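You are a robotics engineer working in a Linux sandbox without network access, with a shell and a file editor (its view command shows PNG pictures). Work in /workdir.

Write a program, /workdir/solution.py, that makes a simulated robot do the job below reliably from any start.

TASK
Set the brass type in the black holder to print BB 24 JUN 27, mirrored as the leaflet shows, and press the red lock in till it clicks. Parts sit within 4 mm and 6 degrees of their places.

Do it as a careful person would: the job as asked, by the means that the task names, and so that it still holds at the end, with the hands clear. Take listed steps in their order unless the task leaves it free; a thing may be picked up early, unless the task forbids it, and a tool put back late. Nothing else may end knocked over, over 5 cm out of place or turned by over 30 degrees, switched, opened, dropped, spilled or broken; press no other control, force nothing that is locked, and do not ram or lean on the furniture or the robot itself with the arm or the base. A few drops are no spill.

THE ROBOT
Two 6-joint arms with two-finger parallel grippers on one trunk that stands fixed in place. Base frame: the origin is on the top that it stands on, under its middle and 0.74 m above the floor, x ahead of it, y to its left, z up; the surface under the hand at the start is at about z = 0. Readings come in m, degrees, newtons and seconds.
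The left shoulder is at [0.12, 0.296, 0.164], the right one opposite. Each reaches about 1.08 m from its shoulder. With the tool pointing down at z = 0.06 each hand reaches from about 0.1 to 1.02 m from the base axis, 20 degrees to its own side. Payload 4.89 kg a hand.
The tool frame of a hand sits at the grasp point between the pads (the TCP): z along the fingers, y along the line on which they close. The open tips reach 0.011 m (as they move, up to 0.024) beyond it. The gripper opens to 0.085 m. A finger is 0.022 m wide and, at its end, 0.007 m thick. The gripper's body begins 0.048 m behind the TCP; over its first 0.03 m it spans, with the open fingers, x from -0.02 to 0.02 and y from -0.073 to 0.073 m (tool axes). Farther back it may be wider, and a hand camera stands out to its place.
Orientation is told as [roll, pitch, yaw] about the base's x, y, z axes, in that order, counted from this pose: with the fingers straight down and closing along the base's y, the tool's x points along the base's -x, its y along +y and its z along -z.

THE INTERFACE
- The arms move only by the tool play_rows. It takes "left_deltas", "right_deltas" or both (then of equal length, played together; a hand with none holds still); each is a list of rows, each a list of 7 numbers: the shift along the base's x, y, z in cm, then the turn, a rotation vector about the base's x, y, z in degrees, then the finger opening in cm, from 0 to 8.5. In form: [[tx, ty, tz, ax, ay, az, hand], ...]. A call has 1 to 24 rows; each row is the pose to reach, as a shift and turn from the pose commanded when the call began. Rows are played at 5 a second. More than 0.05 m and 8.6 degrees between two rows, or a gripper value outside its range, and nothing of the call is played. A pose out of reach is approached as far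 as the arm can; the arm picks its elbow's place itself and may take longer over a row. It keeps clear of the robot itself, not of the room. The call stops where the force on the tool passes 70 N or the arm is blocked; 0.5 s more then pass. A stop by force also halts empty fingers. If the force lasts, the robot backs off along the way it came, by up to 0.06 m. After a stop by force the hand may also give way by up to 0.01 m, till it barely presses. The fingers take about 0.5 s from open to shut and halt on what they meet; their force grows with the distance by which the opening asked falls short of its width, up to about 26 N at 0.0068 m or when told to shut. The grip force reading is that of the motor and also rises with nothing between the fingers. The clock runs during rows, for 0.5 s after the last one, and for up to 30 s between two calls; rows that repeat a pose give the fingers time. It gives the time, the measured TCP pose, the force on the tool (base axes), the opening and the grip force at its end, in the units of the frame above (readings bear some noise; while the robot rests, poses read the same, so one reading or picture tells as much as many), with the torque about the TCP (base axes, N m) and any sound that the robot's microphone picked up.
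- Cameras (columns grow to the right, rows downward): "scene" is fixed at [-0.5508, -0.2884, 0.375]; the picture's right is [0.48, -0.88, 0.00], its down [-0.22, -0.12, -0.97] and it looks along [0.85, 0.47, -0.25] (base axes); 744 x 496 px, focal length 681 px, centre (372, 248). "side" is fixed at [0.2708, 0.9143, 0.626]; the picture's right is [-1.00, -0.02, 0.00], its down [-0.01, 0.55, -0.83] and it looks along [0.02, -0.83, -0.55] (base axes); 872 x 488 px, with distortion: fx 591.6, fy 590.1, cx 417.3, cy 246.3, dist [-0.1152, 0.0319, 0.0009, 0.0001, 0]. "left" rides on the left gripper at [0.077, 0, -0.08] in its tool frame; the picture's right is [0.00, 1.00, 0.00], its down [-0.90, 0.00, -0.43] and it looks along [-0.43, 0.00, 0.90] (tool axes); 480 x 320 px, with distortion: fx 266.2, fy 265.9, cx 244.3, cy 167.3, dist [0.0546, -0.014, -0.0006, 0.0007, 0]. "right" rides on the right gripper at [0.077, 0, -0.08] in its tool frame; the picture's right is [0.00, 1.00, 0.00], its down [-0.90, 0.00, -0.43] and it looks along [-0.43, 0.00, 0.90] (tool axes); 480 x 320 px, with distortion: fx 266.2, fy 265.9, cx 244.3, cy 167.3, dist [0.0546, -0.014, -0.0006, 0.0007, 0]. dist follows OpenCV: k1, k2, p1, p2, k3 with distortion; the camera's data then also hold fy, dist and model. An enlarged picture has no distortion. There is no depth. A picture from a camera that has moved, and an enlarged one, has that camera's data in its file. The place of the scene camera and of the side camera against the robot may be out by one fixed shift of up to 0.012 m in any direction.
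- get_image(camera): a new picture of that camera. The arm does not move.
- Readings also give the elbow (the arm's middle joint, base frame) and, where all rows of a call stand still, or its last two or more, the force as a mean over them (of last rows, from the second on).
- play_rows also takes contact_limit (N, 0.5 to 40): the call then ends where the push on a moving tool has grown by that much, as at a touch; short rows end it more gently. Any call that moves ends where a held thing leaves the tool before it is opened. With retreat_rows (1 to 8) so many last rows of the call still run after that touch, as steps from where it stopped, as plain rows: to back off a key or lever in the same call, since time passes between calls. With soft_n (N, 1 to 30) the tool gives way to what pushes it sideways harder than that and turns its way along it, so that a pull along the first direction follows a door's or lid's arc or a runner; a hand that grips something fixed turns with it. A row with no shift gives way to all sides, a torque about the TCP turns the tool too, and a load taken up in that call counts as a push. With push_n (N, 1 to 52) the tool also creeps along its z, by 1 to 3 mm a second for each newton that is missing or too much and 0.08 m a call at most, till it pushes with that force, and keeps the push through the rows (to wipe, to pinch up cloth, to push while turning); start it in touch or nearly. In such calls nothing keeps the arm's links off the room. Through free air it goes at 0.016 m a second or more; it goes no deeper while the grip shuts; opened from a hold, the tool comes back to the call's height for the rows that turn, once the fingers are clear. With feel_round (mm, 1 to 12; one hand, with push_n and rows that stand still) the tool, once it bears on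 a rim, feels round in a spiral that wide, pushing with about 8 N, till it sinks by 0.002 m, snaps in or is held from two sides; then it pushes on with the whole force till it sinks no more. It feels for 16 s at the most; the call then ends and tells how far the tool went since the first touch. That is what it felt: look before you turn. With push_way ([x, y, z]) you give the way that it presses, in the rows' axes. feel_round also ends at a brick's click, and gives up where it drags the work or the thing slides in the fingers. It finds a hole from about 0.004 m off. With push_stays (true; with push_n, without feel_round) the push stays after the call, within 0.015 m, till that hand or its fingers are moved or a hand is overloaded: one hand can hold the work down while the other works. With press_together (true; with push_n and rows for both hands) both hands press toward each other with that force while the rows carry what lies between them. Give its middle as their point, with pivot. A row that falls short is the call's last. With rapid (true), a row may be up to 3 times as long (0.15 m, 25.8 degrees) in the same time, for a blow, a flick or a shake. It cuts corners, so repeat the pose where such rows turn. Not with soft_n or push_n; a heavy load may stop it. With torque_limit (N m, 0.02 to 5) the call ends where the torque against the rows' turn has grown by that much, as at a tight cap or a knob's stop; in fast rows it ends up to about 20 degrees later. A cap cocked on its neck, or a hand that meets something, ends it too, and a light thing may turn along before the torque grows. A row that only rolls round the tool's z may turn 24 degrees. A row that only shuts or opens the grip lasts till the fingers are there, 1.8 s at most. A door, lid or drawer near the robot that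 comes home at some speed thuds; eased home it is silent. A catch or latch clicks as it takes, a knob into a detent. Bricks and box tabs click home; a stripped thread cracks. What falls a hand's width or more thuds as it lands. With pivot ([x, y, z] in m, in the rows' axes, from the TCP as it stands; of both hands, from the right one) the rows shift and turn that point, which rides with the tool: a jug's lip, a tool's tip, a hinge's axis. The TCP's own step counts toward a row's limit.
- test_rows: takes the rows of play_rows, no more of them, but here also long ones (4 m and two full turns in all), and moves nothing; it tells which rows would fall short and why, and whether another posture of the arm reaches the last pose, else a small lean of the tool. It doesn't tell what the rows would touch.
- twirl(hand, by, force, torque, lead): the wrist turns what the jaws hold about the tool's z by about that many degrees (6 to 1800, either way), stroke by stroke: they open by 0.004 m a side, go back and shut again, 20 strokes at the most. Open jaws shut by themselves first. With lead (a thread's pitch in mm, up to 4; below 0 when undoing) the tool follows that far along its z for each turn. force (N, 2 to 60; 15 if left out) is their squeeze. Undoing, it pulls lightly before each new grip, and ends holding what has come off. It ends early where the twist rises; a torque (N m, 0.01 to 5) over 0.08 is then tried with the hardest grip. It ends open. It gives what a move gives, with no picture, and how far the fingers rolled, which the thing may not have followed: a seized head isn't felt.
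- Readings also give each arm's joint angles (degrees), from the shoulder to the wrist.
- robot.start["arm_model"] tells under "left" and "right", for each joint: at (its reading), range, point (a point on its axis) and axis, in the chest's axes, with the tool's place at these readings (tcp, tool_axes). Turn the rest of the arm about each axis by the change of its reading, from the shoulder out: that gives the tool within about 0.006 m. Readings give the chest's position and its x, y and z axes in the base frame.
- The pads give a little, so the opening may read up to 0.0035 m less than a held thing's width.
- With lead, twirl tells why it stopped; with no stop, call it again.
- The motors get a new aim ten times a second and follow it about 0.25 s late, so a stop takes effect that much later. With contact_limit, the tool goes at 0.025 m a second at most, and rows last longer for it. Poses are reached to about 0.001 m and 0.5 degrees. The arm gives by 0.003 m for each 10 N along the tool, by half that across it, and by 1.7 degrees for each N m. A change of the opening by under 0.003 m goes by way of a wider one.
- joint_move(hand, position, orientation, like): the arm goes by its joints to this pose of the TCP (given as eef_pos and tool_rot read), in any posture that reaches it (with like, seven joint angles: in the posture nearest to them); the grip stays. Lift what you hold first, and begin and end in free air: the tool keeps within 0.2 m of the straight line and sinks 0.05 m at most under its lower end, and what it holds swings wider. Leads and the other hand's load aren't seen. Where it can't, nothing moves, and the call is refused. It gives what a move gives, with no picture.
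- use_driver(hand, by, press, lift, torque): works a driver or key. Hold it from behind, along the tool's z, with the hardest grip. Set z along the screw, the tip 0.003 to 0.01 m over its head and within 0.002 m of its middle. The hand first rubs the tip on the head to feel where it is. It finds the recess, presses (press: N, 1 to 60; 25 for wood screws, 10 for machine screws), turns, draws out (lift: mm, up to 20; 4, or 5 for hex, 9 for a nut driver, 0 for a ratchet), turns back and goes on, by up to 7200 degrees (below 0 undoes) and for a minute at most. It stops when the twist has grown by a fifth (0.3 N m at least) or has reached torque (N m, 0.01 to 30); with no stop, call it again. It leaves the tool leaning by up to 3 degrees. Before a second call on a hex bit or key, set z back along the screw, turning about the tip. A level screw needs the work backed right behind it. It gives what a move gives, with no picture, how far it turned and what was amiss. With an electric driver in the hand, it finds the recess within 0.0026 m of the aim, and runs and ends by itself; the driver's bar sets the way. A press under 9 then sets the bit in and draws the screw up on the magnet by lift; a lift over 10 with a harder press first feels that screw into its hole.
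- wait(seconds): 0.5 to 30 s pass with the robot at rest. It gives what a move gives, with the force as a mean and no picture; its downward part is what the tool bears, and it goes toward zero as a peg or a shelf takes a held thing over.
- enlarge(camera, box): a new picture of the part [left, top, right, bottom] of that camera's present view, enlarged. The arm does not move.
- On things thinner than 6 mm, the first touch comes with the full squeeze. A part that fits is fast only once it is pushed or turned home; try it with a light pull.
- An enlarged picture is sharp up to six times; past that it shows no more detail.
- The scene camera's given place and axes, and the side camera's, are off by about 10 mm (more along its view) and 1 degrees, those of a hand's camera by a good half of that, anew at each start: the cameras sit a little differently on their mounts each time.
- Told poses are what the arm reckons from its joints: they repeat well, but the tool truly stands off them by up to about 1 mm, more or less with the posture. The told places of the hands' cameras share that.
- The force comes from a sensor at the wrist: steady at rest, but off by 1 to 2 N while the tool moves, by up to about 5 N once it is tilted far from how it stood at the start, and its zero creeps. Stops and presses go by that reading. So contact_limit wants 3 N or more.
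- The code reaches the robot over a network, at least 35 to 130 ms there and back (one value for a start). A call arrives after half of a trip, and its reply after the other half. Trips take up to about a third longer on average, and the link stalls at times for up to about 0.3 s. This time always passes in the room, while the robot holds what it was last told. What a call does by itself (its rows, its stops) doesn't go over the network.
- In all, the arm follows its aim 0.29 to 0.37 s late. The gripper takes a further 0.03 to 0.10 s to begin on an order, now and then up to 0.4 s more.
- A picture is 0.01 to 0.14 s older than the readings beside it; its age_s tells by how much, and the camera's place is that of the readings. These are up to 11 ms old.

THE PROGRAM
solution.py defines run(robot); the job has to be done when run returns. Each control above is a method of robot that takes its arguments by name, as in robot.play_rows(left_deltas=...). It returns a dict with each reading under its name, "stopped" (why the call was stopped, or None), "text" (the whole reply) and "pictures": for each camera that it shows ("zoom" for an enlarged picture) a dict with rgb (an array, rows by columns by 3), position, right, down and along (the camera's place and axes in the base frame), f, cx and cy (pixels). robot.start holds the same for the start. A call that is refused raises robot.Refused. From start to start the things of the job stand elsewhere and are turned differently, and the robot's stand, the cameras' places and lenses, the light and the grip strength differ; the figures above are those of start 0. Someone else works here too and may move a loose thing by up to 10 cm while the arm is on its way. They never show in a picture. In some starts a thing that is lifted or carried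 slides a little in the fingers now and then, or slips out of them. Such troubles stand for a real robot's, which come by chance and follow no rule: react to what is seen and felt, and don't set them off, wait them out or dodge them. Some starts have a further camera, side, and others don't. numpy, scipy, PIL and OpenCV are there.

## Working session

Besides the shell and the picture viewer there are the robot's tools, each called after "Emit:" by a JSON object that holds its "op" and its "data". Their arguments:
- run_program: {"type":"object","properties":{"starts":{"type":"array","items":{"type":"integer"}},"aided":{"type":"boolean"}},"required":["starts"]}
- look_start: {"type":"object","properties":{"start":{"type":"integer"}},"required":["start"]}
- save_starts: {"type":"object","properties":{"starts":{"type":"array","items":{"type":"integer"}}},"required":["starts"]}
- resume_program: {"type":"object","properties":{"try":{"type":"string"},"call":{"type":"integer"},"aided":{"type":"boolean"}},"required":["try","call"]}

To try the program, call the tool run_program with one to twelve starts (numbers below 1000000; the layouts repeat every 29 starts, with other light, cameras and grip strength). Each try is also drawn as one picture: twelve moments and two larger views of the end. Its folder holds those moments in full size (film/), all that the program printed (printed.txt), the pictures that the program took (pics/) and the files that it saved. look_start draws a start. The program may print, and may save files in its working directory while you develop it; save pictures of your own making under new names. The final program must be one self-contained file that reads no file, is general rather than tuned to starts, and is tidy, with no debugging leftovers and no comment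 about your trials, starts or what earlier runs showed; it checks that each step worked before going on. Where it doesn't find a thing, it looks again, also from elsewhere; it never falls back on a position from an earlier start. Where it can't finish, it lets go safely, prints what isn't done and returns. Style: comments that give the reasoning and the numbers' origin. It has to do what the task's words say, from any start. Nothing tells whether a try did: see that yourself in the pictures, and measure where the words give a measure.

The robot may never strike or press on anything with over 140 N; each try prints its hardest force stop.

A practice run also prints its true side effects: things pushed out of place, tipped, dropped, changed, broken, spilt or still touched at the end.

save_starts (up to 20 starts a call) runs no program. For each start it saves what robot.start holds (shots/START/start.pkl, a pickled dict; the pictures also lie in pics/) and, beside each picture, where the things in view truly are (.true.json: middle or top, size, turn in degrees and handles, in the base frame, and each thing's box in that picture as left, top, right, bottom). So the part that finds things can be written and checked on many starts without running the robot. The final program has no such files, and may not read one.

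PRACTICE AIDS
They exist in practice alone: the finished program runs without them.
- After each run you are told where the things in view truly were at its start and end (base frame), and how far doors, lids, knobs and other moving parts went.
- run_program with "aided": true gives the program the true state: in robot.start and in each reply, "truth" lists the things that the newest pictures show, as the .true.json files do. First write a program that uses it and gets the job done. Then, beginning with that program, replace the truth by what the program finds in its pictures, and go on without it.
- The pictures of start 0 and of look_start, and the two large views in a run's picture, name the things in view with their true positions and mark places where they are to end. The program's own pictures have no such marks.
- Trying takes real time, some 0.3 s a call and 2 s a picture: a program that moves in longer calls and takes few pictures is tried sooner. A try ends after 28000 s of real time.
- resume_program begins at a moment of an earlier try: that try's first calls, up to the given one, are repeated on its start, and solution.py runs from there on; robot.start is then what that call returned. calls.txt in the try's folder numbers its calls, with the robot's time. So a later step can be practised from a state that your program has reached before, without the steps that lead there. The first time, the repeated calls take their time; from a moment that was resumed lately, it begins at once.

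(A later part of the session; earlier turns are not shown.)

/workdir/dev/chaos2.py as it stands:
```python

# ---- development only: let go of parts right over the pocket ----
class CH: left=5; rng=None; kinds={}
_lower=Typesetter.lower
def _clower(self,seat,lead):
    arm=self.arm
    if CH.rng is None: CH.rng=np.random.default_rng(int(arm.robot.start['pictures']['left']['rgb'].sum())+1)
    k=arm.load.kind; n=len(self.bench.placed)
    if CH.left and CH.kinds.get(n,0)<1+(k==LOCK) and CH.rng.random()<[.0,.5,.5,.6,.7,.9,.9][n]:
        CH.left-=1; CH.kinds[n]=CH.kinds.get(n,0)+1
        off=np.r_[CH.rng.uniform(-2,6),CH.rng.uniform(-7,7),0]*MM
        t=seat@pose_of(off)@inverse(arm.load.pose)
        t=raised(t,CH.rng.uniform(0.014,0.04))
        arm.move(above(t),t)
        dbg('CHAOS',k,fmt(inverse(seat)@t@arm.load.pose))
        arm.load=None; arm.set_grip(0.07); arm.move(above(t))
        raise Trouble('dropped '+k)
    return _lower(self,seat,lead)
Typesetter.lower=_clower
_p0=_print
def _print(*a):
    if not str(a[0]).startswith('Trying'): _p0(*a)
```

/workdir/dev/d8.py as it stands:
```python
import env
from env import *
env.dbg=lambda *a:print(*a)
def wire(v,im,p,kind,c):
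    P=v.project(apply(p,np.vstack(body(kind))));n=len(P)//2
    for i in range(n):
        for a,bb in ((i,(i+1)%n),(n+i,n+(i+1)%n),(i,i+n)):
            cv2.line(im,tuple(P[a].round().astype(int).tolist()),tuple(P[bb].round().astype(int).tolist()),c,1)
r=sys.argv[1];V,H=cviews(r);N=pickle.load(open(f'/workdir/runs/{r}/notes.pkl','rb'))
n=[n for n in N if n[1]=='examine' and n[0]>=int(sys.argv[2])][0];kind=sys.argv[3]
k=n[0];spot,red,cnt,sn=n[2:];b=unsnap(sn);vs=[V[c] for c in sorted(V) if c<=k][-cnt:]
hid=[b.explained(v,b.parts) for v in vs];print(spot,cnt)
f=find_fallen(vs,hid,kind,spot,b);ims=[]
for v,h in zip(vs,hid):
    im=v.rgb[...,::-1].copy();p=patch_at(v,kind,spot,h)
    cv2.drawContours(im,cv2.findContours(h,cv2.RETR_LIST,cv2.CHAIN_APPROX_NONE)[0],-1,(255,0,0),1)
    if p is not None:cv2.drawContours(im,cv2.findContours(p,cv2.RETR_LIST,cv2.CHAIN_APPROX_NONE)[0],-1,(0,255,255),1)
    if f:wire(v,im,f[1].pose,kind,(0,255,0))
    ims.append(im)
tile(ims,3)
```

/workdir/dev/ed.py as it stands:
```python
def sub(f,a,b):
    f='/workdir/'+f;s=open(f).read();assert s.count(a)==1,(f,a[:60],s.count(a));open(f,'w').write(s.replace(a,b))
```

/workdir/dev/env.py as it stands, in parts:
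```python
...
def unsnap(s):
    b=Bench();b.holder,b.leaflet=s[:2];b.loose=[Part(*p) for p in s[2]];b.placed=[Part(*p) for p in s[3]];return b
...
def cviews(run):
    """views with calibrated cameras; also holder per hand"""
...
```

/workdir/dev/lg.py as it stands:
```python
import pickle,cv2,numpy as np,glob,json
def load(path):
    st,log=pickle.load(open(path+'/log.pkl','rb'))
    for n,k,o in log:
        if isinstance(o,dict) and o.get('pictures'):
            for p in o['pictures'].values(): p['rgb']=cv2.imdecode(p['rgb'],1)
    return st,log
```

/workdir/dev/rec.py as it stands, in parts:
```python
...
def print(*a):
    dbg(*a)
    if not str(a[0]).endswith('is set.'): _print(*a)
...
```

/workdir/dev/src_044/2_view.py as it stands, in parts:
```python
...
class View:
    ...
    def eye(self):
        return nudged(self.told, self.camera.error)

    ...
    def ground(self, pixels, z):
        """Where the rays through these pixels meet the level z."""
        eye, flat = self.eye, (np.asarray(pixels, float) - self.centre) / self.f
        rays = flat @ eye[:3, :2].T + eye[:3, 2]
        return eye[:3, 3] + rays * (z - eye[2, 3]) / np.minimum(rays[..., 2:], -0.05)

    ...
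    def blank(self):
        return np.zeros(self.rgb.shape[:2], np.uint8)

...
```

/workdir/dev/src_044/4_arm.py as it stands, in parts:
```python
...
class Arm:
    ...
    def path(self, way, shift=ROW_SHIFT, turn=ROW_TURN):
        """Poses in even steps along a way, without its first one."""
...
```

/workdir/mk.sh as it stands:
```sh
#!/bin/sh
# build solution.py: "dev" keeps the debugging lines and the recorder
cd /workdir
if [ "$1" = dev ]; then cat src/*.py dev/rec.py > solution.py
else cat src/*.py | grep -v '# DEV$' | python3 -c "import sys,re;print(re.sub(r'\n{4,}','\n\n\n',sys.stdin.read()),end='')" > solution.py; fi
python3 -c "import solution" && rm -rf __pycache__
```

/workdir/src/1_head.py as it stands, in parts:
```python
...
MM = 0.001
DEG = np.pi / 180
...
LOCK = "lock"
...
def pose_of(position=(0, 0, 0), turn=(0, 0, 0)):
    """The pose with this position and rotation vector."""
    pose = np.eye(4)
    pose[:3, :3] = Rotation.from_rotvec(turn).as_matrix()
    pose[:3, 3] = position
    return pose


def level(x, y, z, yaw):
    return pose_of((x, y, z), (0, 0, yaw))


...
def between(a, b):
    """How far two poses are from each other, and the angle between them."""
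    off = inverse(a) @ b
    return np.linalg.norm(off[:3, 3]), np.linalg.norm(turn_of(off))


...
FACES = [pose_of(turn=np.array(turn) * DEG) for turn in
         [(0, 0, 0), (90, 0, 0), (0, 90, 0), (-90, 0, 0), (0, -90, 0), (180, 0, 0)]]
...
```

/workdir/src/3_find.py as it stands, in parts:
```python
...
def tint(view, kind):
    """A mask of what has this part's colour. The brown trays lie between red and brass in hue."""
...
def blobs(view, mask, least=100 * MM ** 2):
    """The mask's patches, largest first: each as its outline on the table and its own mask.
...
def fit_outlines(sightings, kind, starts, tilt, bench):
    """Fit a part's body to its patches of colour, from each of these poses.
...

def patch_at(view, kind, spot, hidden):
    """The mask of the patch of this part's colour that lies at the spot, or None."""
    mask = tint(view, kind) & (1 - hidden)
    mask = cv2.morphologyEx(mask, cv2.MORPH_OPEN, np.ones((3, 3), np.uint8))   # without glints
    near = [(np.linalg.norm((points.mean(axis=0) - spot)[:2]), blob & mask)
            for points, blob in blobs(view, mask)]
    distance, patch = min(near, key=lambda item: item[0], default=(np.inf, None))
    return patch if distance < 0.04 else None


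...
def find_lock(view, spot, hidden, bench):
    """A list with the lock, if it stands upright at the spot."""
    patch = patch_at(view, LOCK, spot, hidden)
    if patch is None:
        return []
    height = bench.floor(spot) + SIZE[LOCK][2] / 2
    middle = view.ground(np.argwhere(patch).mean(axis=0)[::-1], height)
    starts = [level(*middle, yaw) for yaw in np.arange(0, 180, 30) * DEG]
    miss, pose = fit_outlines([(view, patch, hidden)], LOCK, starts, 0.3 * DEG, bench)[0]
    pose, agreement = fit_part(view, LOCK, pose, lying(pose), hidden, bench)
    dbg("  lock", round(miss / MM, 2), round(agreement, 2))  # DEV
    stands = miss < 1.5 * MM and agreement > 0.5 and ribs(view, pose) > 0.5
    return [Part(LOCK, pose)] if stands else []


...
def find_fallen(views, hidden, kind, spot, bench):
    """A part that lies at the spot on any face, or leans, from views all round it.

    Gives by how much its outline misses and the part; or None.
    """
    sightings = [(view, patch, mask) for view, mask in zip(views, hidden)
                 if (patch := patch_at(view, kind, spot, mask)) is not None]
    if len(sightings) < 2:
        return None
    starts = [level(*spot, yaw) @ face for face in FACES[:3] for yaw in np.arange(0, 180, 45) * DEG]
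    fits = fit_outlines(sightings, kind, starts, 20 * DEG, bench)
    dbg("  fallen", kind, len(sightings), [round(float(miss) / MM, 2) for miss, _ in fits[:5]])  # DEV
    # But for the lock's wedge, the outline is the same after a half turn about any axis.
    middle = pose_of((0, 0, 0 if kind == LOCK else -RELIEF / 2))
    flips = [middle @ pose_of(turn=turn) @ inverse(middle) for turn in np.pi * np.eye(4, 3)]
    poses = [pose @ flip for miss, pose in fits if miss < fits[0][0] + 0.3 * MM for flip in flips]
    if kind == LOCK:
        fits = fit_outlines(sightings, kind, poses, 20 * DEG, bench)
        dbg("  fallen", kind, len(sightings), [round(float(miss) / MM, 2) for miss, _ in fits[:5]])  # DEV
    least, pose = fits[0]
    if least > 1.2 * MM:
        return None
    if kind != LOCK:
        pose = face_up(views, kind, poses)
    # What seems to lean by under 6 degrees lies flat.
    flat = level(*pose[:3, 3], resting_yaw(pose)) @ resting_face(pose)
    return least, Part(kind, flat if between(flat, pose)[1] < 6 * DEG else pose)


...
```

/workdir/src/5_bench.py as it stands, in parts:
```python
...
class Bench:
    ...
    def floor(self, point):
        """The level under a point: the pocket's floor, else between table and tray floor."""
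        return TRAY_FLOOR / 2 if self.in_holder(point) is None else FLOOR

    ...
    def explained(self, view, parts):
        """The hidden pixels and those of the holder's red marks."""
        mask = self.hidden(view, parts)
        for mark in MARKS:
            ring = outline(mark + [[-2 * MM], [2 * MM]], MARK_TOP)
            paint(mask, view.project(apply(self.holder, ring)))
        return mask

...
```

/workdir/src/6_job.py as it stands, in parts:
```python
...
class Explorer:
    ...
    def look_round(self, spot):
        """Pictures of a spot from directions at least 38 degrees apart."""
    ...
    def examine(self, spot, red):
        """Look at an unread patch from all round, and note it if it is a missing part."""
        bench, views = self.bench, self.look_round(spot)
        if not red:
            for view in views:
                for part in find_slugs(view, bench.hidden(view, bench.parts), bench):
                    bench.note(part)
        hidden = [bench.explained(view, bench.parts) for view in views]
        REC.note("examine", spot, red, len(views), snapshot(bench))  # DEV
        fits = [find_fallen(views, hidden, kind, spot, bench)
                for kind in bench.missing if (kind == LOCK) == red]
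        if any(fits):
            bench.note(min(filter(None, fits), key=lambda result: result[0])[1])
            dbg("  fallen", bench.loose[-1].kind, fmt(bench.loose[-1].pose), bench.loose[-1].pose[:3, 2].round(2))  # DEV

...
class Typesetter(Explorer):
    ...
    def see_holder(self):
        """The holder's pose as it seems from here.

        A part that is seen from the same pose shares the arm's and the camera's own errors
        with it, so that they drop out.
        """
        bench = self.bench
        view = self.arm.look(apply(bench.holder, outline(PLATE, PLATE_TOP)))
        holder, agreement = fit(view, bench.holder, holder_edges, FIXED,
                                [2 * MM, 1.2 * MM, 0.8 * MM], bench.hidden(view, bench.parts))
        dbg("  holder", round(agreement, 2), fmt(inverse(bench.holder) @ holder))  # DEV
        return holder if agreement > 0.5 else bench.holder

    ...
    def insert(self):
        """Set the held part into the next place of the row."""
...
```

View /tmp/a.png

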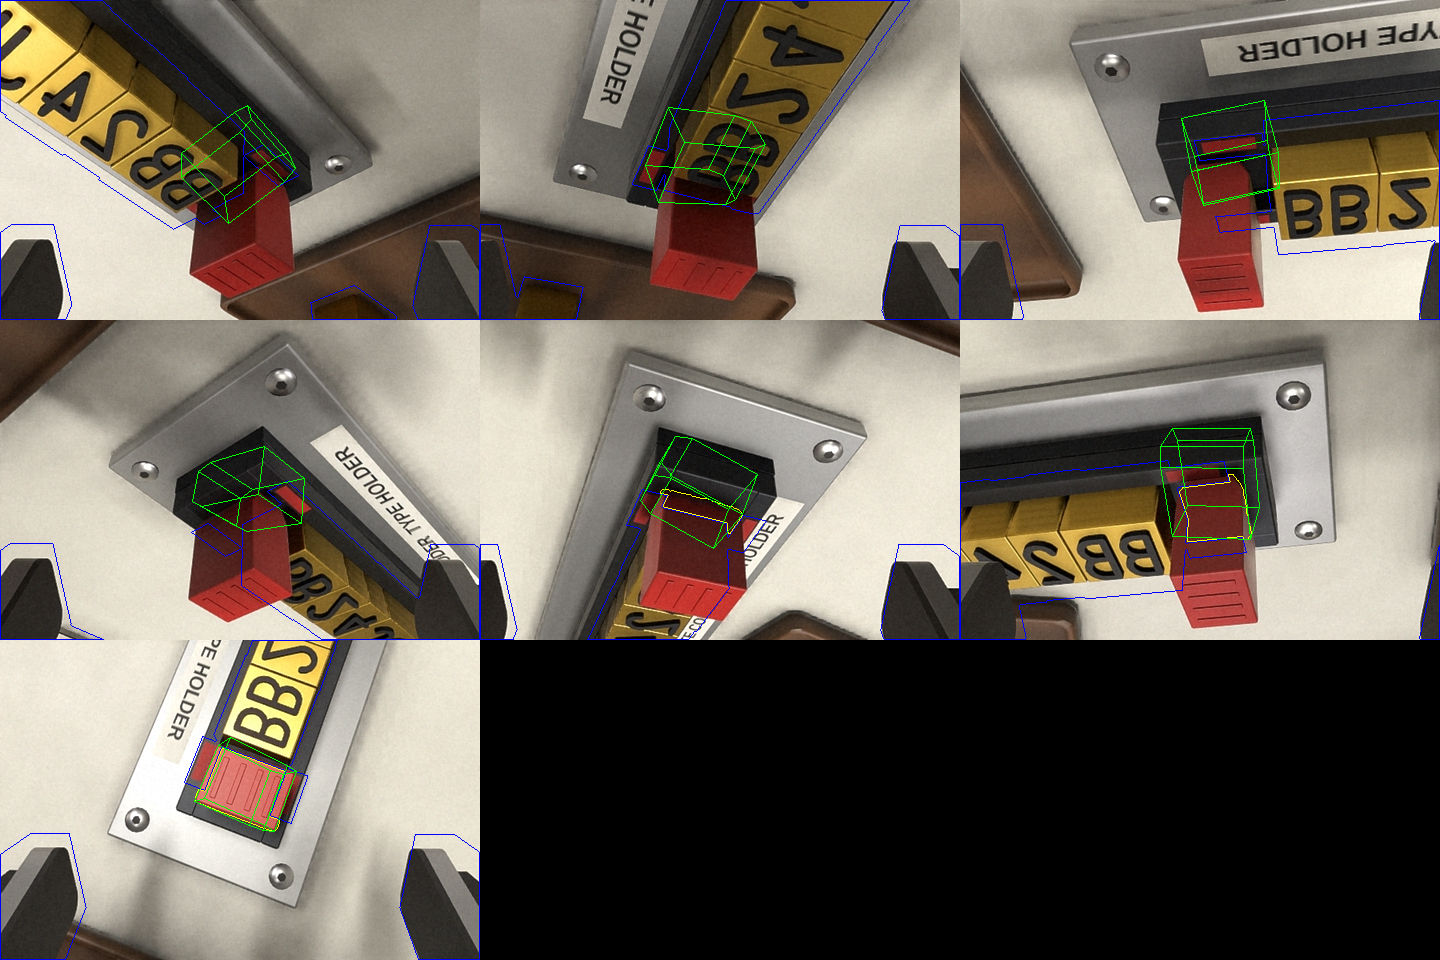

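```bash
cd /workdir/dev; cat > exall.py <<'E'
# replay all examinations; saves results for comparison: exall.py OUT [OLD]
import env
from env import *
import os
from multiprocessing import Pool
def job(path):
    r=path.split('/')[-1];out={}
    try:N=[n for n in pickle.load(open(path+'/notes.pkl','rb')) if n[1]=='examine']
    except Exception:return out
    if r in('026_start15','026_start17','044_start79'):N=N[:5]
    if not N:return out
    V,H=cviews(r)
    for n in N:
        k=n[0];spot,red,cnt,sn=n[2:];b=unsnap(sn);vs=[V[c] for c in sorted(V) if c<=k][-cnt:]
        if not cnt:continue
        if os.environ.get('RAISE'):spot=np.r_[spot[:2],b.floor(spot)+0.018]
        hid=[b.explained(v,b.parts) for v in vs]
        for kind in b.missing:
            if (kind==LOCK)!=red:continue
            L=[];env.dbg=lambda *a:L.append(a[2]) if 'fallen' in a[0] else 0
            f=find_fallen(vs,hid,kind,spot,b)
            out[r,k,kind]=f and (f[0],f[1].pose,L[0],cnt)
    return out
out={}
for o in Pool(2).map(job,sorted(glob.glob('/workdir/runs/03[1-9]_start*')+glob.glob('/workdir/runs/04*_start*')),1):out.update(o)
pickle.dump(out,open(sys.argv[1],'wb'))
print(len(out),sum(v is None for v in out.values()),np.percentile([v[0]/MM for v in out.values() if v],[50,90,100]).round(2))
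if len(sys.argv)>2:
    old=pickle.load(open(sys.argv[2],'rb'))
    for key,f in out.items():
        o=old.get(key);d=o and f and between(o[1],f[1])
        if key[2]==LOCK and d:d=(d[0],min(d[1],between(o[1]@level(0,0,0,np.pi),f[1])[1]))
        if (o or f) and not(d and d[0]<1.5*MM and d[1]<5*DEG):print(*key,'old',o and (round(float(o[0]/MM),2),o[2]),'new',f and (round(float(f[0]/MM),2),f[2],f[3]),d and (round(float(d[0]/MM),1),round(d[1]/DEG)),f and f[1][2].round(2).tolist())
E
export OMP_NUM_THREADS=1 OPENBLAS_NUM_THREADS=1; time python3 exall.py /tmp/ex_old.pkl
```

```text
219 0 [0.44 0.72 1.02]
real	1m34.229s
user	2m58.300s
sys	0m2.692s
```

```bash
cd /workdir/dev; cat > /tmp/e.py <<'E'
import sys;sys.path.insert(0,'/workdir/dev')
from ed import sub
sub('src/3_find.py','''    mask = tint(view, kind) & (1 - hidden)
    mask = cv2.morphologyEx(mask, cv2.MORPH_OPEN, np.ones((3, 3), np.uint8))   # without glints
    near = [(np.linalg.norm((points.mean(axis=0) - spot)[:2]), blob & mask)
            for points, blob in blobs(view, mask)]
    distance, patch = min(near, key=lambda item: item[0], default=(np.inf, None))
    return patch if distance < 0.04 else None
''','''    colour = tint(view, kind)
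    mask = cv2.morphologyEx(colour & (1 - hidden), cv2.MORPH_OPEN, np.ones((3, 3), np.uint8))
    pieces = sum((blob for _, blob in blobs(view, mask)), view.blank()) > 0   # without glints
    # What is hidden may cut a patch in pieces; its colour still joins them.
    patches = [blob & mask & pieces for _, blob in blobs(view, colour)]
    near = [(np.linalg.norm(view.ground(centroid(patch), spot[2]) - spot), patch)
            for patch in patches if patch.any()]
    distance, patch = min(near, key=lambda item: item[0], default=(np.inf, None))
    return patch if distance < 0.04 else None
''')
sub('src/3_find.py','''def patch_at(view''','''def centroid(mask):
    return np.argwhere(mask).mean(axis=0)[::-1]


def patch_at(view''')
sub('src/3_find.py','''view.ground(np.argwhere(patch).mean(axis=0)[::-1], height)''','''view.ground(centroid(patch), height)''')
sub('src/6_job.py','''        bench, views = self.bench, self.look_round(spot)
''','''        bench = self.bench
        spot = np.r_[spot[:2], bench.floor(spot) + 0.018]   # about the middle of a part there
        views = self.look_round(spot)
''')
E
python3 /tmp/e.py; export OMP_NUM_THREADS=1 OPENBLAS_NUM_THREADS=1; time RAISE=1 python3 exall.py /tmp/ex_new.pkl /tmp/ex_old.pkl
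```

```text
219 1 [0.41 0.62 0.85]
031_start48 150 2 old (0.43, 7) new (0.42, 7, 7) (0.6, 179) [0.0, -1.0, 0.0, 0.03]
032_start55 569 BB old (0.41, 7) new (0.3, 7, 7) (1.8, 92) [-0.46, -0.89, -0.0, 0.03]
044_start76 720 lock old (0.84, 7) new (0.69, 7, 7) (0.7, 5) [0.03, -0.53, 0.85, 0.04]
044_start77 313 JUN old (0.47, 7) new None None None
044_start77 655 BB old (0.6, 7) new (0.48, 7, 7) (1.3, 118) [-0.84, -0.53, -0.01, 0.04]
044_start79 363 2 old (0.46, 7) new (0.43, 7, 7) (0.4, 6) [-0.03, -0.87, 0.49, 0.03]
045_start79 718 lock old (0.66, 3) new (0.3, 7, 7) (29.9, 107) [0.0, 0.0, 1.0, 0.04]
045_start80 252 2 old (0.71, 7) new (0.67, 7, 7) (0.7, 5) [-0.52, -0.41, 0.75, 0.03]
045_start80 668 4 old (0.66, 7) new (0.63, 7, 7) (1.4, 9) [0.92, -0.03, -0.39, 0.03]
045_start83 592 BB old (0.44, 7) new (0.42, 7, 7) (1.4, 115) [-0.36, -0.02, -0.93, 0.04]
045_start85 611 BB old (1.02, 7) new (0.84, 7, 7) (0.7, 5) [-0.01, -0.43, -0.9, 0.03]
045_start85 652 BB old (0.7, 7) new (0.8, 7, 7) (0.1, 6) [-0.53, 0.02, -0.85, 0.03]
045_start85 693 BB old (0.94, 7) new (0.82, 7, 7) (3.3, 169) [-0.0, -0.49, -0.87, 0.03]
045_start85 921 lock old (1.01, 7) new (0.62, 7, 7) (0.4, 5) [0.03, 0.89, 0.45, 0.04]
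real	1m35.125s
user	3m1.455s
sys	0m2.403s
```

```bash
cd /workdir/dev; sed -i 's/^hid=/spot=np.r_[spot[:2],b.floor(spot)+0.018];hid=/' d8.py; python3 d8.py 044_start77 313 JUN; cp /tmp/a.png /tmp/b.png; python3 d8.py 045_start85 693 BB
```

```text
[0.32429654 0.02079024 0.034     ] 7
  fallen JUN 7 [1.28, 1.34, 1.4, 1.45, 1.52]
[ 0.32308402 -0.05489882  0.034     ] 7
  fallen BB 7 [0.82, 0.96, 1.0, 1.14, 1.17]
  evidence [0.0, 0.0, 0.54, 0.47, 0.0, 0.0, 0.12, 0.19] 0.54
```

View /tmp/b.png

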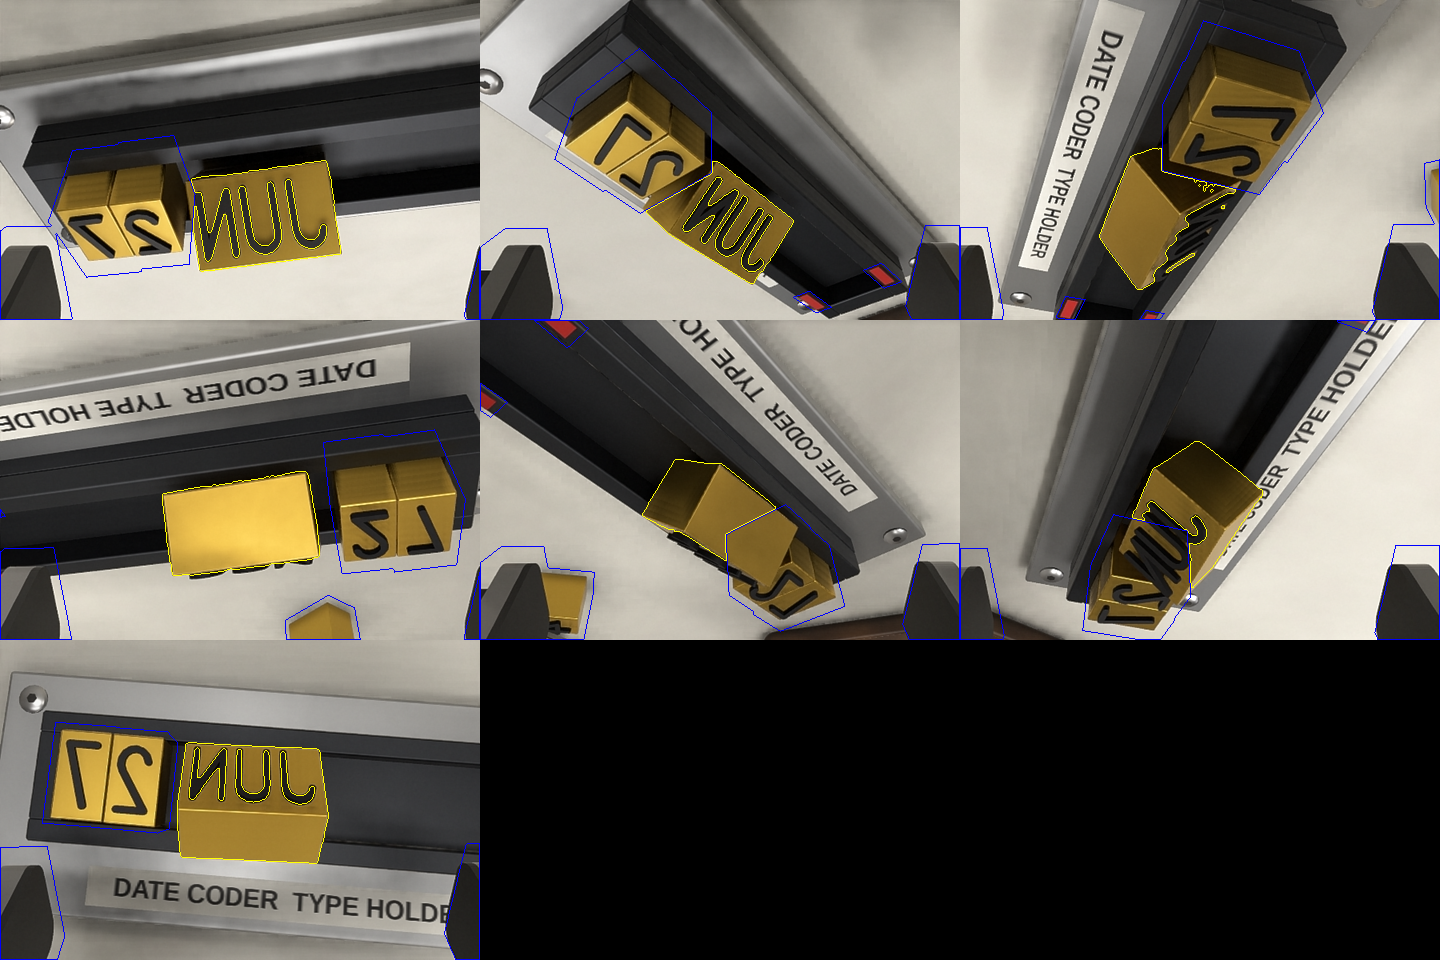

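View /tmp/a.png

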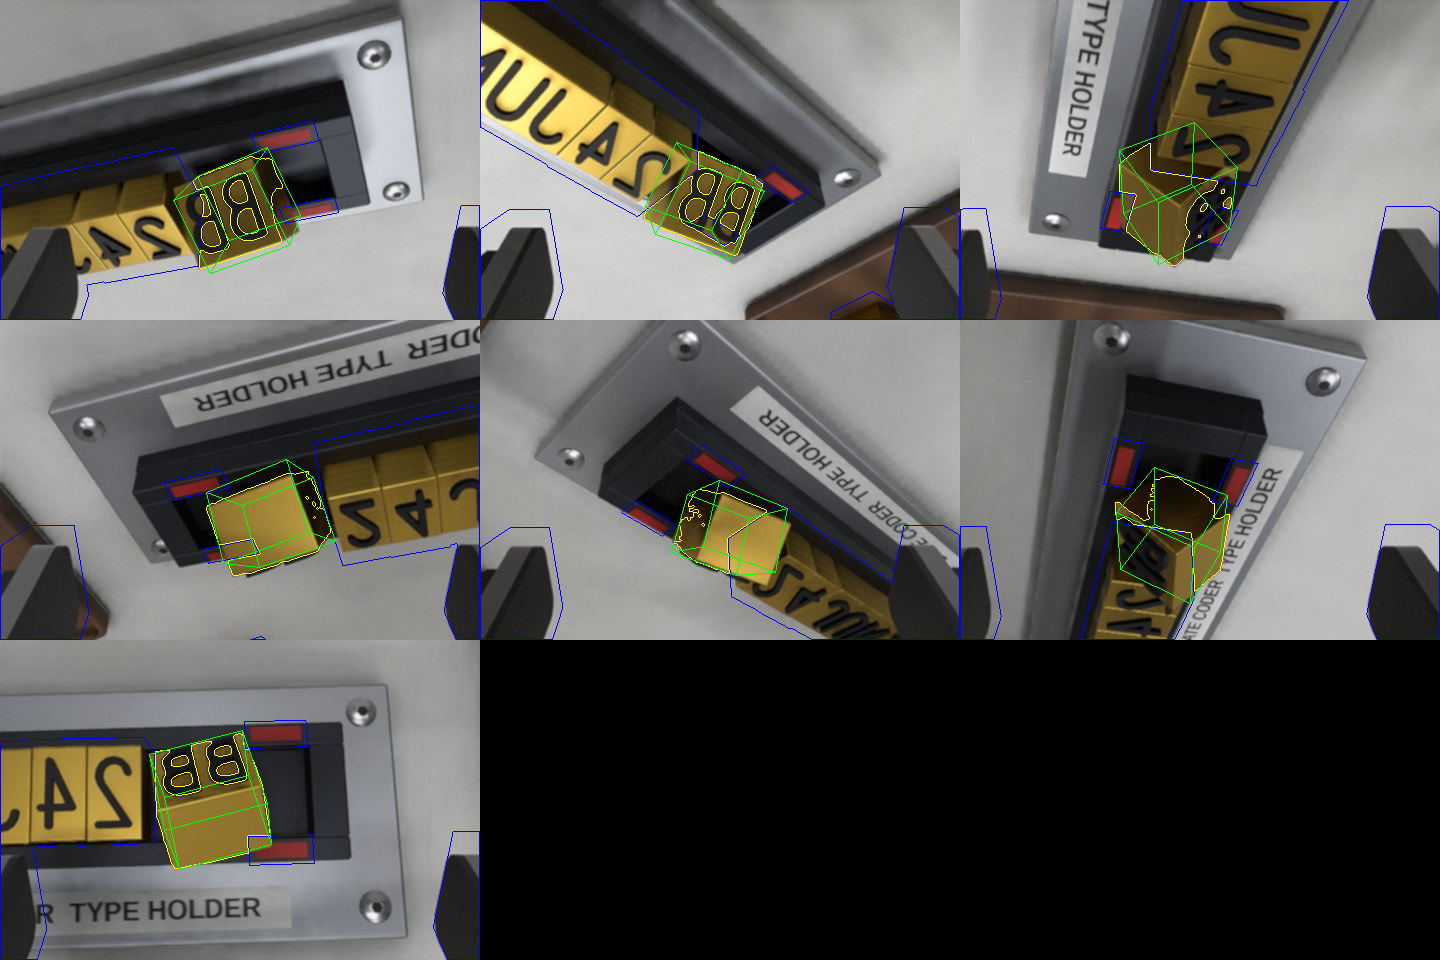

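```bash
cd /workdir/dev; cat > /tmp/e.py <<'E'
import sys;sys.path.insert(0,'/workdir/dev')
from ed import sub
sub('src/3_find.py','''    starts = [level(*spot, yaw) @ face for face in FACES[:3] for yaw in np.arange(0, 180, 45) * DEG]
    fits = fit_outlines(sightings, kind, starts, 20 * DEG, bench)
''','''    # On a rim or in the pocket it may lie halfway between two faces.
    leans = [pose_of(turn=np.array(turn) * DEG) for turn in product((0, 45, -45), (0, 45, -45), [0])
             if turn.count(0) == 2]
    starts = [level(*spot, yaw) @ face for face in FACES[:3] + leans
              for yaw in np.arange(0, 180, 45) * DEG]
    fits = fit_outlines(sightings, kind, starts, 20 * DEG, bench)
''')
sub('src/3_find.py','''    leans = [pose_of(turn=np.array(turn) * DEG) for turn in product((0, 45, -45), (0, 45, -45), [0])
             if turn.count(0) == 2]
''','''    leans = [pose_of(turn=lean * DEG * axis) for lean in (45, -45) for axis in np.eye(3)[:2]]
''')
E
python3 /tmp/e.py; export OMP_NUM_THREADS=1 OPENBLAS_NUM_THREADS=1; time RAISE=1 python3 exall.py /tmp/ex_new2.pkl /tmp/ex_new.pkl
```

```text
219 0 [0.41 0.61 0.83]
032_start49 193 2 old (0.34, 7) new (0.34, 7, 7) (2.0, 174) [-0.93, -0.34, -0.1, 0.03]
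032_start55 209 4 old (0.3, 7) new (0.3, 7, 7) (0.0, 180) [-0.9, -0.44, -0.01, 0.03]
032_start55 569 BB old (0.3, 7) new (0.3, 7, 7) (1.4, 92) [-0.42, 0.01, -0.91, 0.03]
032_start56 330 JUN old (0.48, 6) new (0.48, 6, 6) (0.4, 179) [-0.01, 0.99, -0.11, 0.01]
044_start76 679 lock old (0.7, 7) new (0.66, 7, 7) (1.3, 11) [-0.0, 0.57, 0.82, 0.04]
044_start76 720 lock old (0.69, 7) new (0.65, 7, 7) (0.7, 6) [0.0, -0.57, 0.82, 0.04]
044_start77 313 JUN old None new (0.45, 7, 7) None [0.0, -0.66, 0.75, 0.03]
045_start82 158 2 old (0.41, 7) new (0.41, 7, 7) (0.1, 180) [-0.91, -0.42, -0.01, 0.03]
045_start85 611 BB old (0.84, 7) new (0.51, 7, 7) (3.2, 178) [-0.02, -0.72, 0.69, 0.04]
045_start85 652 BB old (0.8, 7) new (0.54, 7, 7) (2.1, 177) [-0.02, -0.73, 0.69, 0.03]
045_start85 693 BB old (0.82, 7) new (0.52, 7, 7) (2.8, 178) [-0.02, -0.73, 0.68, 0.03]
real	2m56.743s
user	5m43.649s
sys	0m2.434s
```

```bash
cd /workdir/dev; for a in "032_start49 193 2" "032_start55 209 4" "032_start56 330 JUN" "045_start82 158 2" "032_start55 569 BB"; do python3 d8.py $a | tail -2; python3 -c "
import cv2,sys
im=cv2.imread('/tmp/a.png');t=[im[r*320:(r+1)*320,c*480+80:c*480+400] for r in (0,1) for c in range(3)]
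cv2.imwrite('/tmp/r_'+'$a'.replace(' ','_')+'.png',cv2.resize(cv2.hconcat(t),None,fx=.75,fy=.75,interpolation=cv2.INTER_AREA))"; done; python3 -c "
import cv2,glob
F=sorted(glob.glob('/tmp/r_0*.png'));print(F);cv2.imwrite('/tmp/a.png',cv2.vconcat([cv2.imread(f) for f in F]))"
```

```text
  fallen 2 7 [0.34, 0.52, 0.68, 0.69, 0.84]
  evidence [0.54, 0.5, 0.13, 0.16, 0.57, 0.39, 0.3, 0.37] 0.57
  fallen 4 7 [0.3, 0.3, 0.3, 0.3, 0.84]
  evidence [0.52, 0.43, 0.25, 0.31, 0.52, 0.43, 0.25, 0.31] 0.52
  fallen JUN 6 [0.48, 0.48, 0.48, 0.48, 0.76]
  evidence [0.0, 0.18, 0.0, 0.0, 0.0, 0.18, 0.0, 0.0] 0.26
  fallen 2 7 [0.41, 0.41, 0.41, 0.43, 0.44]
  evidence [0.45, 0.47, 0.24, 0.26, 0.45, 0.47, 0.24, 0.25] 0.49
  fallen BB 7 [0.3, 0.3, 0.3, 0.39, 0.43]
  evidence [0.49, 0.38, 0.15, 0.14, 0.14, 0.16, 0.38, 0.49] 0.49
['/tmp/r_032_start49_193_2.png', '/tmp/r_032_start55_209_4.png', '/tmp/r_032_start55_569_BB.png', '/tmp/r_032_start56_330_JUN.png', '/tmp/r_045_start82_158_2.png']
```

View /tmp/a.png

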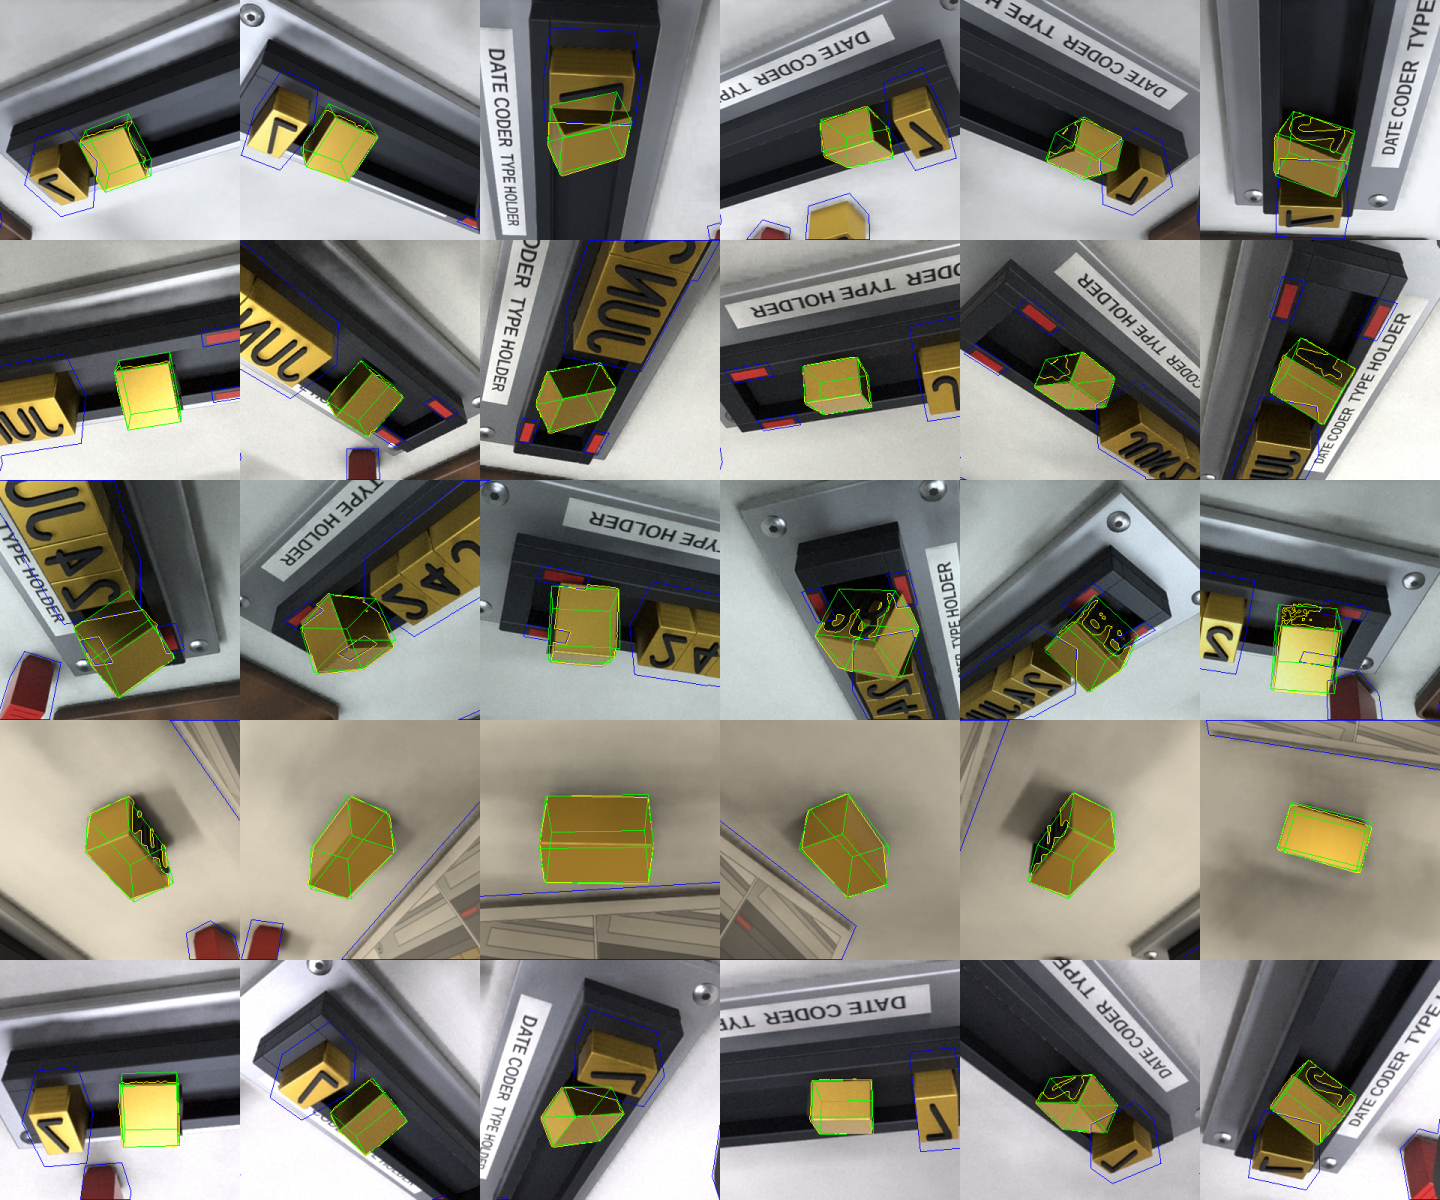

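```bash
cd /workdir; ./mk.sh dev; cat dev/chaos2.py >> solution.py
```

```text
(no output)
```

Emit:
{"op": "run_program", "data": {"starts": [79,86,87,88,89,90]}}

```text
start 79: the program ran to its end; ended at 1001 s after 993 calls; force stops 0; side effects: none; picture: runs/046_start79/film.png
truly, at the start (base frame, m): figure seven type slug middle [0.382, -0.068, 0.013], turned 168.0 degrees; figure two type slug middle [0.147, -0.151, 0.013], turned -1.0 degrees; june type slug middle [0.399, -0.127, 0.013], turned 118.0 degrees; figure four type slug middle [0.145, 0.053, 0.018], turned -120.0 degrees; figure two type slug middle [0.296, 0.313, 0.013], turned -107.0 degrees; best before type slug middle [0.232, -0.182, 0.013], turned 63.0 degrees; type lock middle [0.148, -0.207, 0.017], turned -25.0 degrees; leaflet middle [0.586, 0.02, 0.133], turned -87.0 degrees; january type slug middle [0.36, -0.415, 0.018], turned -87.0 degrees; july type slug middle [0.29, -0.325, 0.018], turned -88.0 degrees; word tray middle [0.325, -0.37, 0.006], turned -90.0 degrees
truly, at the end (base frame, m): figure seven type slug middle [0.325, -0.028, 0.029], turned -90.0 degrees; figure two type slug middle [0.325, -0.044, 0.029], turned -90.0 degrees; june type slug middle [0.325, -0.074, 0.029], turned -90.0 degrees; figure four type slug middle [0.325, -0.104, 0.029], turned -90.0 degrees; figure two type slug middle [0.325, -0.121, 0.029], turned -90.0 degrees; best before type slug middle [0.325, -0.144, 0.029], turned -90.0 degrees; type lock middle [0.325, -0.171, 0.033], turned 90.0 degrees; january type slug middle [0.36, -0.415, 0.018], turned -87.0 degrees; word tray middle [0.325, -0.37, 0.006], turned -90.0 degrees; july type slug middle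 [0.29, -0.325, 0.018], turned -88.0 degrees
The holder prints BB 24 JUN 27 and the lock has clicked.
calls 993 cpu 76.6 time 1001.2

start 86: the program ran to its end; ended at 1258 s after 1027 calls; force stops 0; side effects: none; picture: runs/046_start86/film.png
truly, at the start (base frame, m): figure seven type slug middle [0.04, -0.21, 0.013], turned -66.0 degrees; figure two type slug middle [0.11, 0.072, 0.013], turned -23.0 degrees; june type slug middle [0.328, -0.077, 0.013], turned 118.0 degrees; figure four type slug middle [0.28, 0.116, 0.018], turned -138.0 degrees; figure two type slug middle [0.288, 0.017, 0.013], turned 136.0 degrees; best before type slug middle [0.297, -0.158, 0.013], turned -93.0 degrees; type lock middle [0.348, -0.233, 0.017], turned 62.0 degrees; leaflet middle [0.506, 0.036, 0.133], turned -100.0 degrees; january type slug middle [0.26, -0.365, 0.018], turned -87.0 degrees; word tray middle [0.225, -0.32, 0.006], turned -90.0 degrees; figure three type slug middle [0.284, 0.182, 0.018], turned -93.0 degrees; july type slug middle [0.19, -0.275, 0.018], turned -88.0 degrees
truly, at the end (base frame, m): figure seven type slug middle [0.225, 0.023, 0.029], turned -90.0 degrees; figure two type slug middle [0.225, -0.07, 0.029], turned -90.0 degrees; june type slug middle [0.225, -0.024, 0.029], turned -90.0 degrees; figure two type slug middle [0.225, 0.006, 0.029], turned -90.0 degrees; best before type slug middle [0.225, -0.094, 0.029], turned -90.0 degrees; type lock middle [0.225, -0.121, 0.033], turned -90.0 degrees; january type slug middle [0.26, -0.365, 0.018], turned -87.0 degrees
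The holder prints BB 24 JUN 27 and the lock has clicked.
calls 1027 cpu 81.2 time 1258.3

start 87: the program ran to its end; ended at 1054 s after 915 calls; force stops 0; side effects: none; picture: runs/046_start87/film.png
truly, at the start (base frame, m): figure seven type slug middle [0.443, 0.42, 0.013], turned -11.0 degrees; figure two type slug middle [0.393, 0.058, 0.013], turned 21.0 degrees; june type slug middle [0.161, -0.105, 0.013], turned 28.0 degrees; figure four type slug middle [0.066, 0.122, 0.013], turned 112.0 degrees; figure two type slug middle [0.219, 0.083, 0.013], turned -107.0 degrees; best before type slug middle [0.481, -0.217, 0.013], turned -19.0 degrees; type lock middle [0.205, 0.035, 0.017], turned -59.0 degrees; leaflet middle [0.595, 0.078, 0.133], turned -106.0 degrees; figure three type slug middle [0.36, 0.27, 0.018], turned -92.0 degrees; figure five type slug middle [0.29, 0.335, 0.018], turned -88.0 degrees; figure tray middle [0.325, 0.27, 0.006], turned -90.0 degrees; july type slug middle [0.29, -0.225, 0.018], turned -88.0 degrees; january type slug middle [0.36, -0.315, 0.018], turned -87.0 degrees; word tray middle [0.325, -0.27, 0.006], turned -90.0 degrees
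truly, at the end (base frame, m): figure seven type slug middle [0.325, 0.073, 0.029], turned -90.0 degrees; figure two type slug middle [0.325, 0.056, 0.029], turned -90.0 degrees; june type slug middle [0.325, 0.026, 0.029], turned -90.0 degrees; figure four type slug middle [0.325, -0.004, 0.029], turned -90.0 degrees; figure two type slug middle [0.325, -0.02, 0.029], turned -90.0 degrees; best before type slug middle [0.325, -0.044, 0.029], turned -90.0 degrees; type lock middle [0.325, -0.071, 0.033], turned 90.0 degrees; figure five type slug middle [0.29, 0.335, 0.018], turned -88.0 degrees; january type slug middle [0.36, -0.315, 0.018], turned -87.0 degrees; figure three type slug middle [0.36, 0.27, 0.018], turned -92.0 degrees
The holder prints BB 24 JUN 27 and the lock has clicked.
calls 915 cpu 75.2 time 1053.9

start 88: the program ran to its end; ended at 1075 s after 1015 calls; force stops 0; side effects: none; picture: runs/046_start88/film.png
truly, at the start (base frame, m): figure seven type slug middle [0.371, -0.131, 0.013], turned -165.0 degrees; figure two type slug middle [0.14, 0.104, 0.013], turned 155.0 degrees; june type slug middle [0.109, -0.048, 0.013], turned 132.0 degrees; figure four type slug middle [0.083, 0.117, 0.013], turned -155.0 degrees; figure two type slug middle [0.365, 0.002, 0.013], turned 76.0 degrees; best before type slug middle [0.358, -0.073, 0.013], turned -122.0 degrees; type lock middle [0.074, -0.115, 0.017], turned 1.0 degrees; leaflet middle [0.511, 0.065, 0.133], turned -93.0 degrees; figure three type slug middle [0.31, 0.22, 0.018], turned -92.0 degrees; january type slug middle [0.31, -0.365, 0.018], turned -87.0 degrees
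truly, at the end (base frame, m): figure seven type slug middle [0.275, 0.023, 0.029], turned -90.0 degrees; figure two type slug middle [0.275, -0.07, 0.029], turned -90.0 degrees; june type slug middle [0.275, -0.024, 0.029], turned -90.0 degrees; figure four type slug middle [0.275, -0.054, 0.029], turned -90.0 degrees; figure two type slug middle [0.275, 0.006, 0.029], turned -90.0 degrees; best before type slug middle [0.275, -0.094, 0.029], turned -90.0 degrees; type lock middle [0.275, -0.121, 0.033], turned -90.0 degrees; january type slug middle [0.31, -0.365, 0.018], turned -87.0 degrees; word tray middle [0.275, -0.32, 0.006], turned -90.0 degrees
The holder prints BB 24 JUN 27 and the lock has clicked.
calls 1015 cpu 81.7 time 1074.6

start 89: the program ran to its end; ended at 730 s after 706 calls; force stops 0; side effects: none; picture: runs/046_start89/film.png
truly, at the start (base frame, m): figure seven type slug middle [0.211, 0.143, 0.013], turned 18.0 degrees; figure two type slug middle [0.416, 0.144, 0.013], turned -109.0 degrees; june type slug middle [0.332, -0.201, 0.018], turned 87.0 degrees; figure four type slug middle [0.184, 0.334, 0.013], turned -158.0 degrees; figure two type slug middle [0.387, 0.31, 0.018], turned 131.0 degrees; best before type slug middle [0.215, -0.165, 0.013], turned 174.0 degrees; type lock middle [0.429, 0.027, 0.017], turned -137.0 degrees; leaflet middle [0.632, 0.1, 0.133], turned -82.0 degrees; figure three type slug middle [0.418, 0.365, 0.018], turned -88.0 degrees; january type slug middle [0.418, -0.2, 0.018], turned -76.0 degrees; figure tray middle [0.383, 0.362, 0.006], turned -86.0 degrees; word tray middle [0.375, -0.163, 0.006], turned -79.0 degrees; figure five type slug middle [0.343,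 0.424, 0.018], turned -84.0 degrees; july type slug middle [0.332, -0.125, 0.018], turned -77.0 degrees
truly, at the end (base frame, m): figure seven type slug middle [0.325, 0.173, 0.029], turned -90.0 degrees; figure two type slug middle [0.325, 0.156, 0.029], turned -90.0 degrees; june type slug middle [0.325, 0.126, 0.029], turned -90.0 degrees; figure four type slug middle [0.325, 0.096, 0.029], turned -90.0 degrees; figure two type slug middle [0.325, 0.08, 0.029], turned -90.0 degrees; best before type slug middle [0.325, 0.056, 0.029], turned -90.0 degrees; type lock middle [0.325, 0.029, 0.033], turned -90.0 degrees; figure five type slug middle [0.343, 0.424, 0.018], turned -84.0 degrees; figure three type slug middle [0.418, 0.365, 0.018], turned -88.0 degrees; figure tray middle [0.383, 0.362, 0.006], turned -86.0 degrees
The holder prints BB 24 JUN 27 and the lock has clicked.
calls 706 cpu 53.8 time 730.3

start 90: the program ran to its end; ended at 1371 s after 1358 calls; force stops 0; side effects: none; picture: runs/046_start90/film.png
truly, at the start (base frame, m): figure seven type slug middle [0.442, 0.348, 0.013], turned -152.0 degrees; figure two type slug middle [0.435, 0.135, 0.013], turned -97.0 degrees; june type slug middle [0.443, 0.054, 0.013], turned 53.0 degrees; figure four type slug middle [0.191, 0.287, 0.018], turned 148.0 degrees; figure two type slug middle [0.196, 0.041, 0.013], turned -180.0 degrees; best before type slug middle [0.099, -0.2, 0.013], turned 47.0 degrees; type lock middle [0.144, 0.001, 0.017], turned -174.0 degrees; leaflet middle [0.607, 0.2, 0.133], turned -95.0 degrees; figure five type slug middle [0.257, 0.433, 0.018], turned -110.0 degrees; figure three type slug middle [0.297, 0.347, 0.018], turned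 -114.0 degrees; figure tray middle [0.264, 0.36, 0.006], turned -112.0 degrees; january type slug middle [0.36, -0.215, 0.018], turned -87.0 degrees; july type slug middle [0.29, -0.125, 0.018], turned -88.0 degrees; word tray middle [0.325, -0.17, 0.006], turned -90.0 degrees
truly, at the end (base frame, m): figure seven type slug middle [0.325, 0.173, 0.029], turned -90.0 degrees; figure two type slug middle [0.325, 0.156, 0.029], turned -90.0 degrees; june type slug middle [0.325, 0.126, 0.029], turned -90.0 degrees; figure four type slug middle [0.325, 0.096, 0.029], turned -90.0 degrees; figure two type slug middle [0.325, 0.08, 0.029], turned -90.0 degrees; best before type slug middle [0.325, 0.056, 0.029], turned -90.0 degrees; type lock middle [0.325, 0.029, 0.033], turned 90.0 degrees; figure five type slug middle [0.257, 0.433, 0.018], turned -110.0 degrees; figure three type slug middle [0.297, 0.347, 0.018], turned -114.0 degrees; figure tray middle [0.264, 0.36, 0.006], turned -112.0 degrees
The holder prints BB 24 JUN 27 and the lock has clicked.
calls 1358 cpu 98.5 time 1370.6
```

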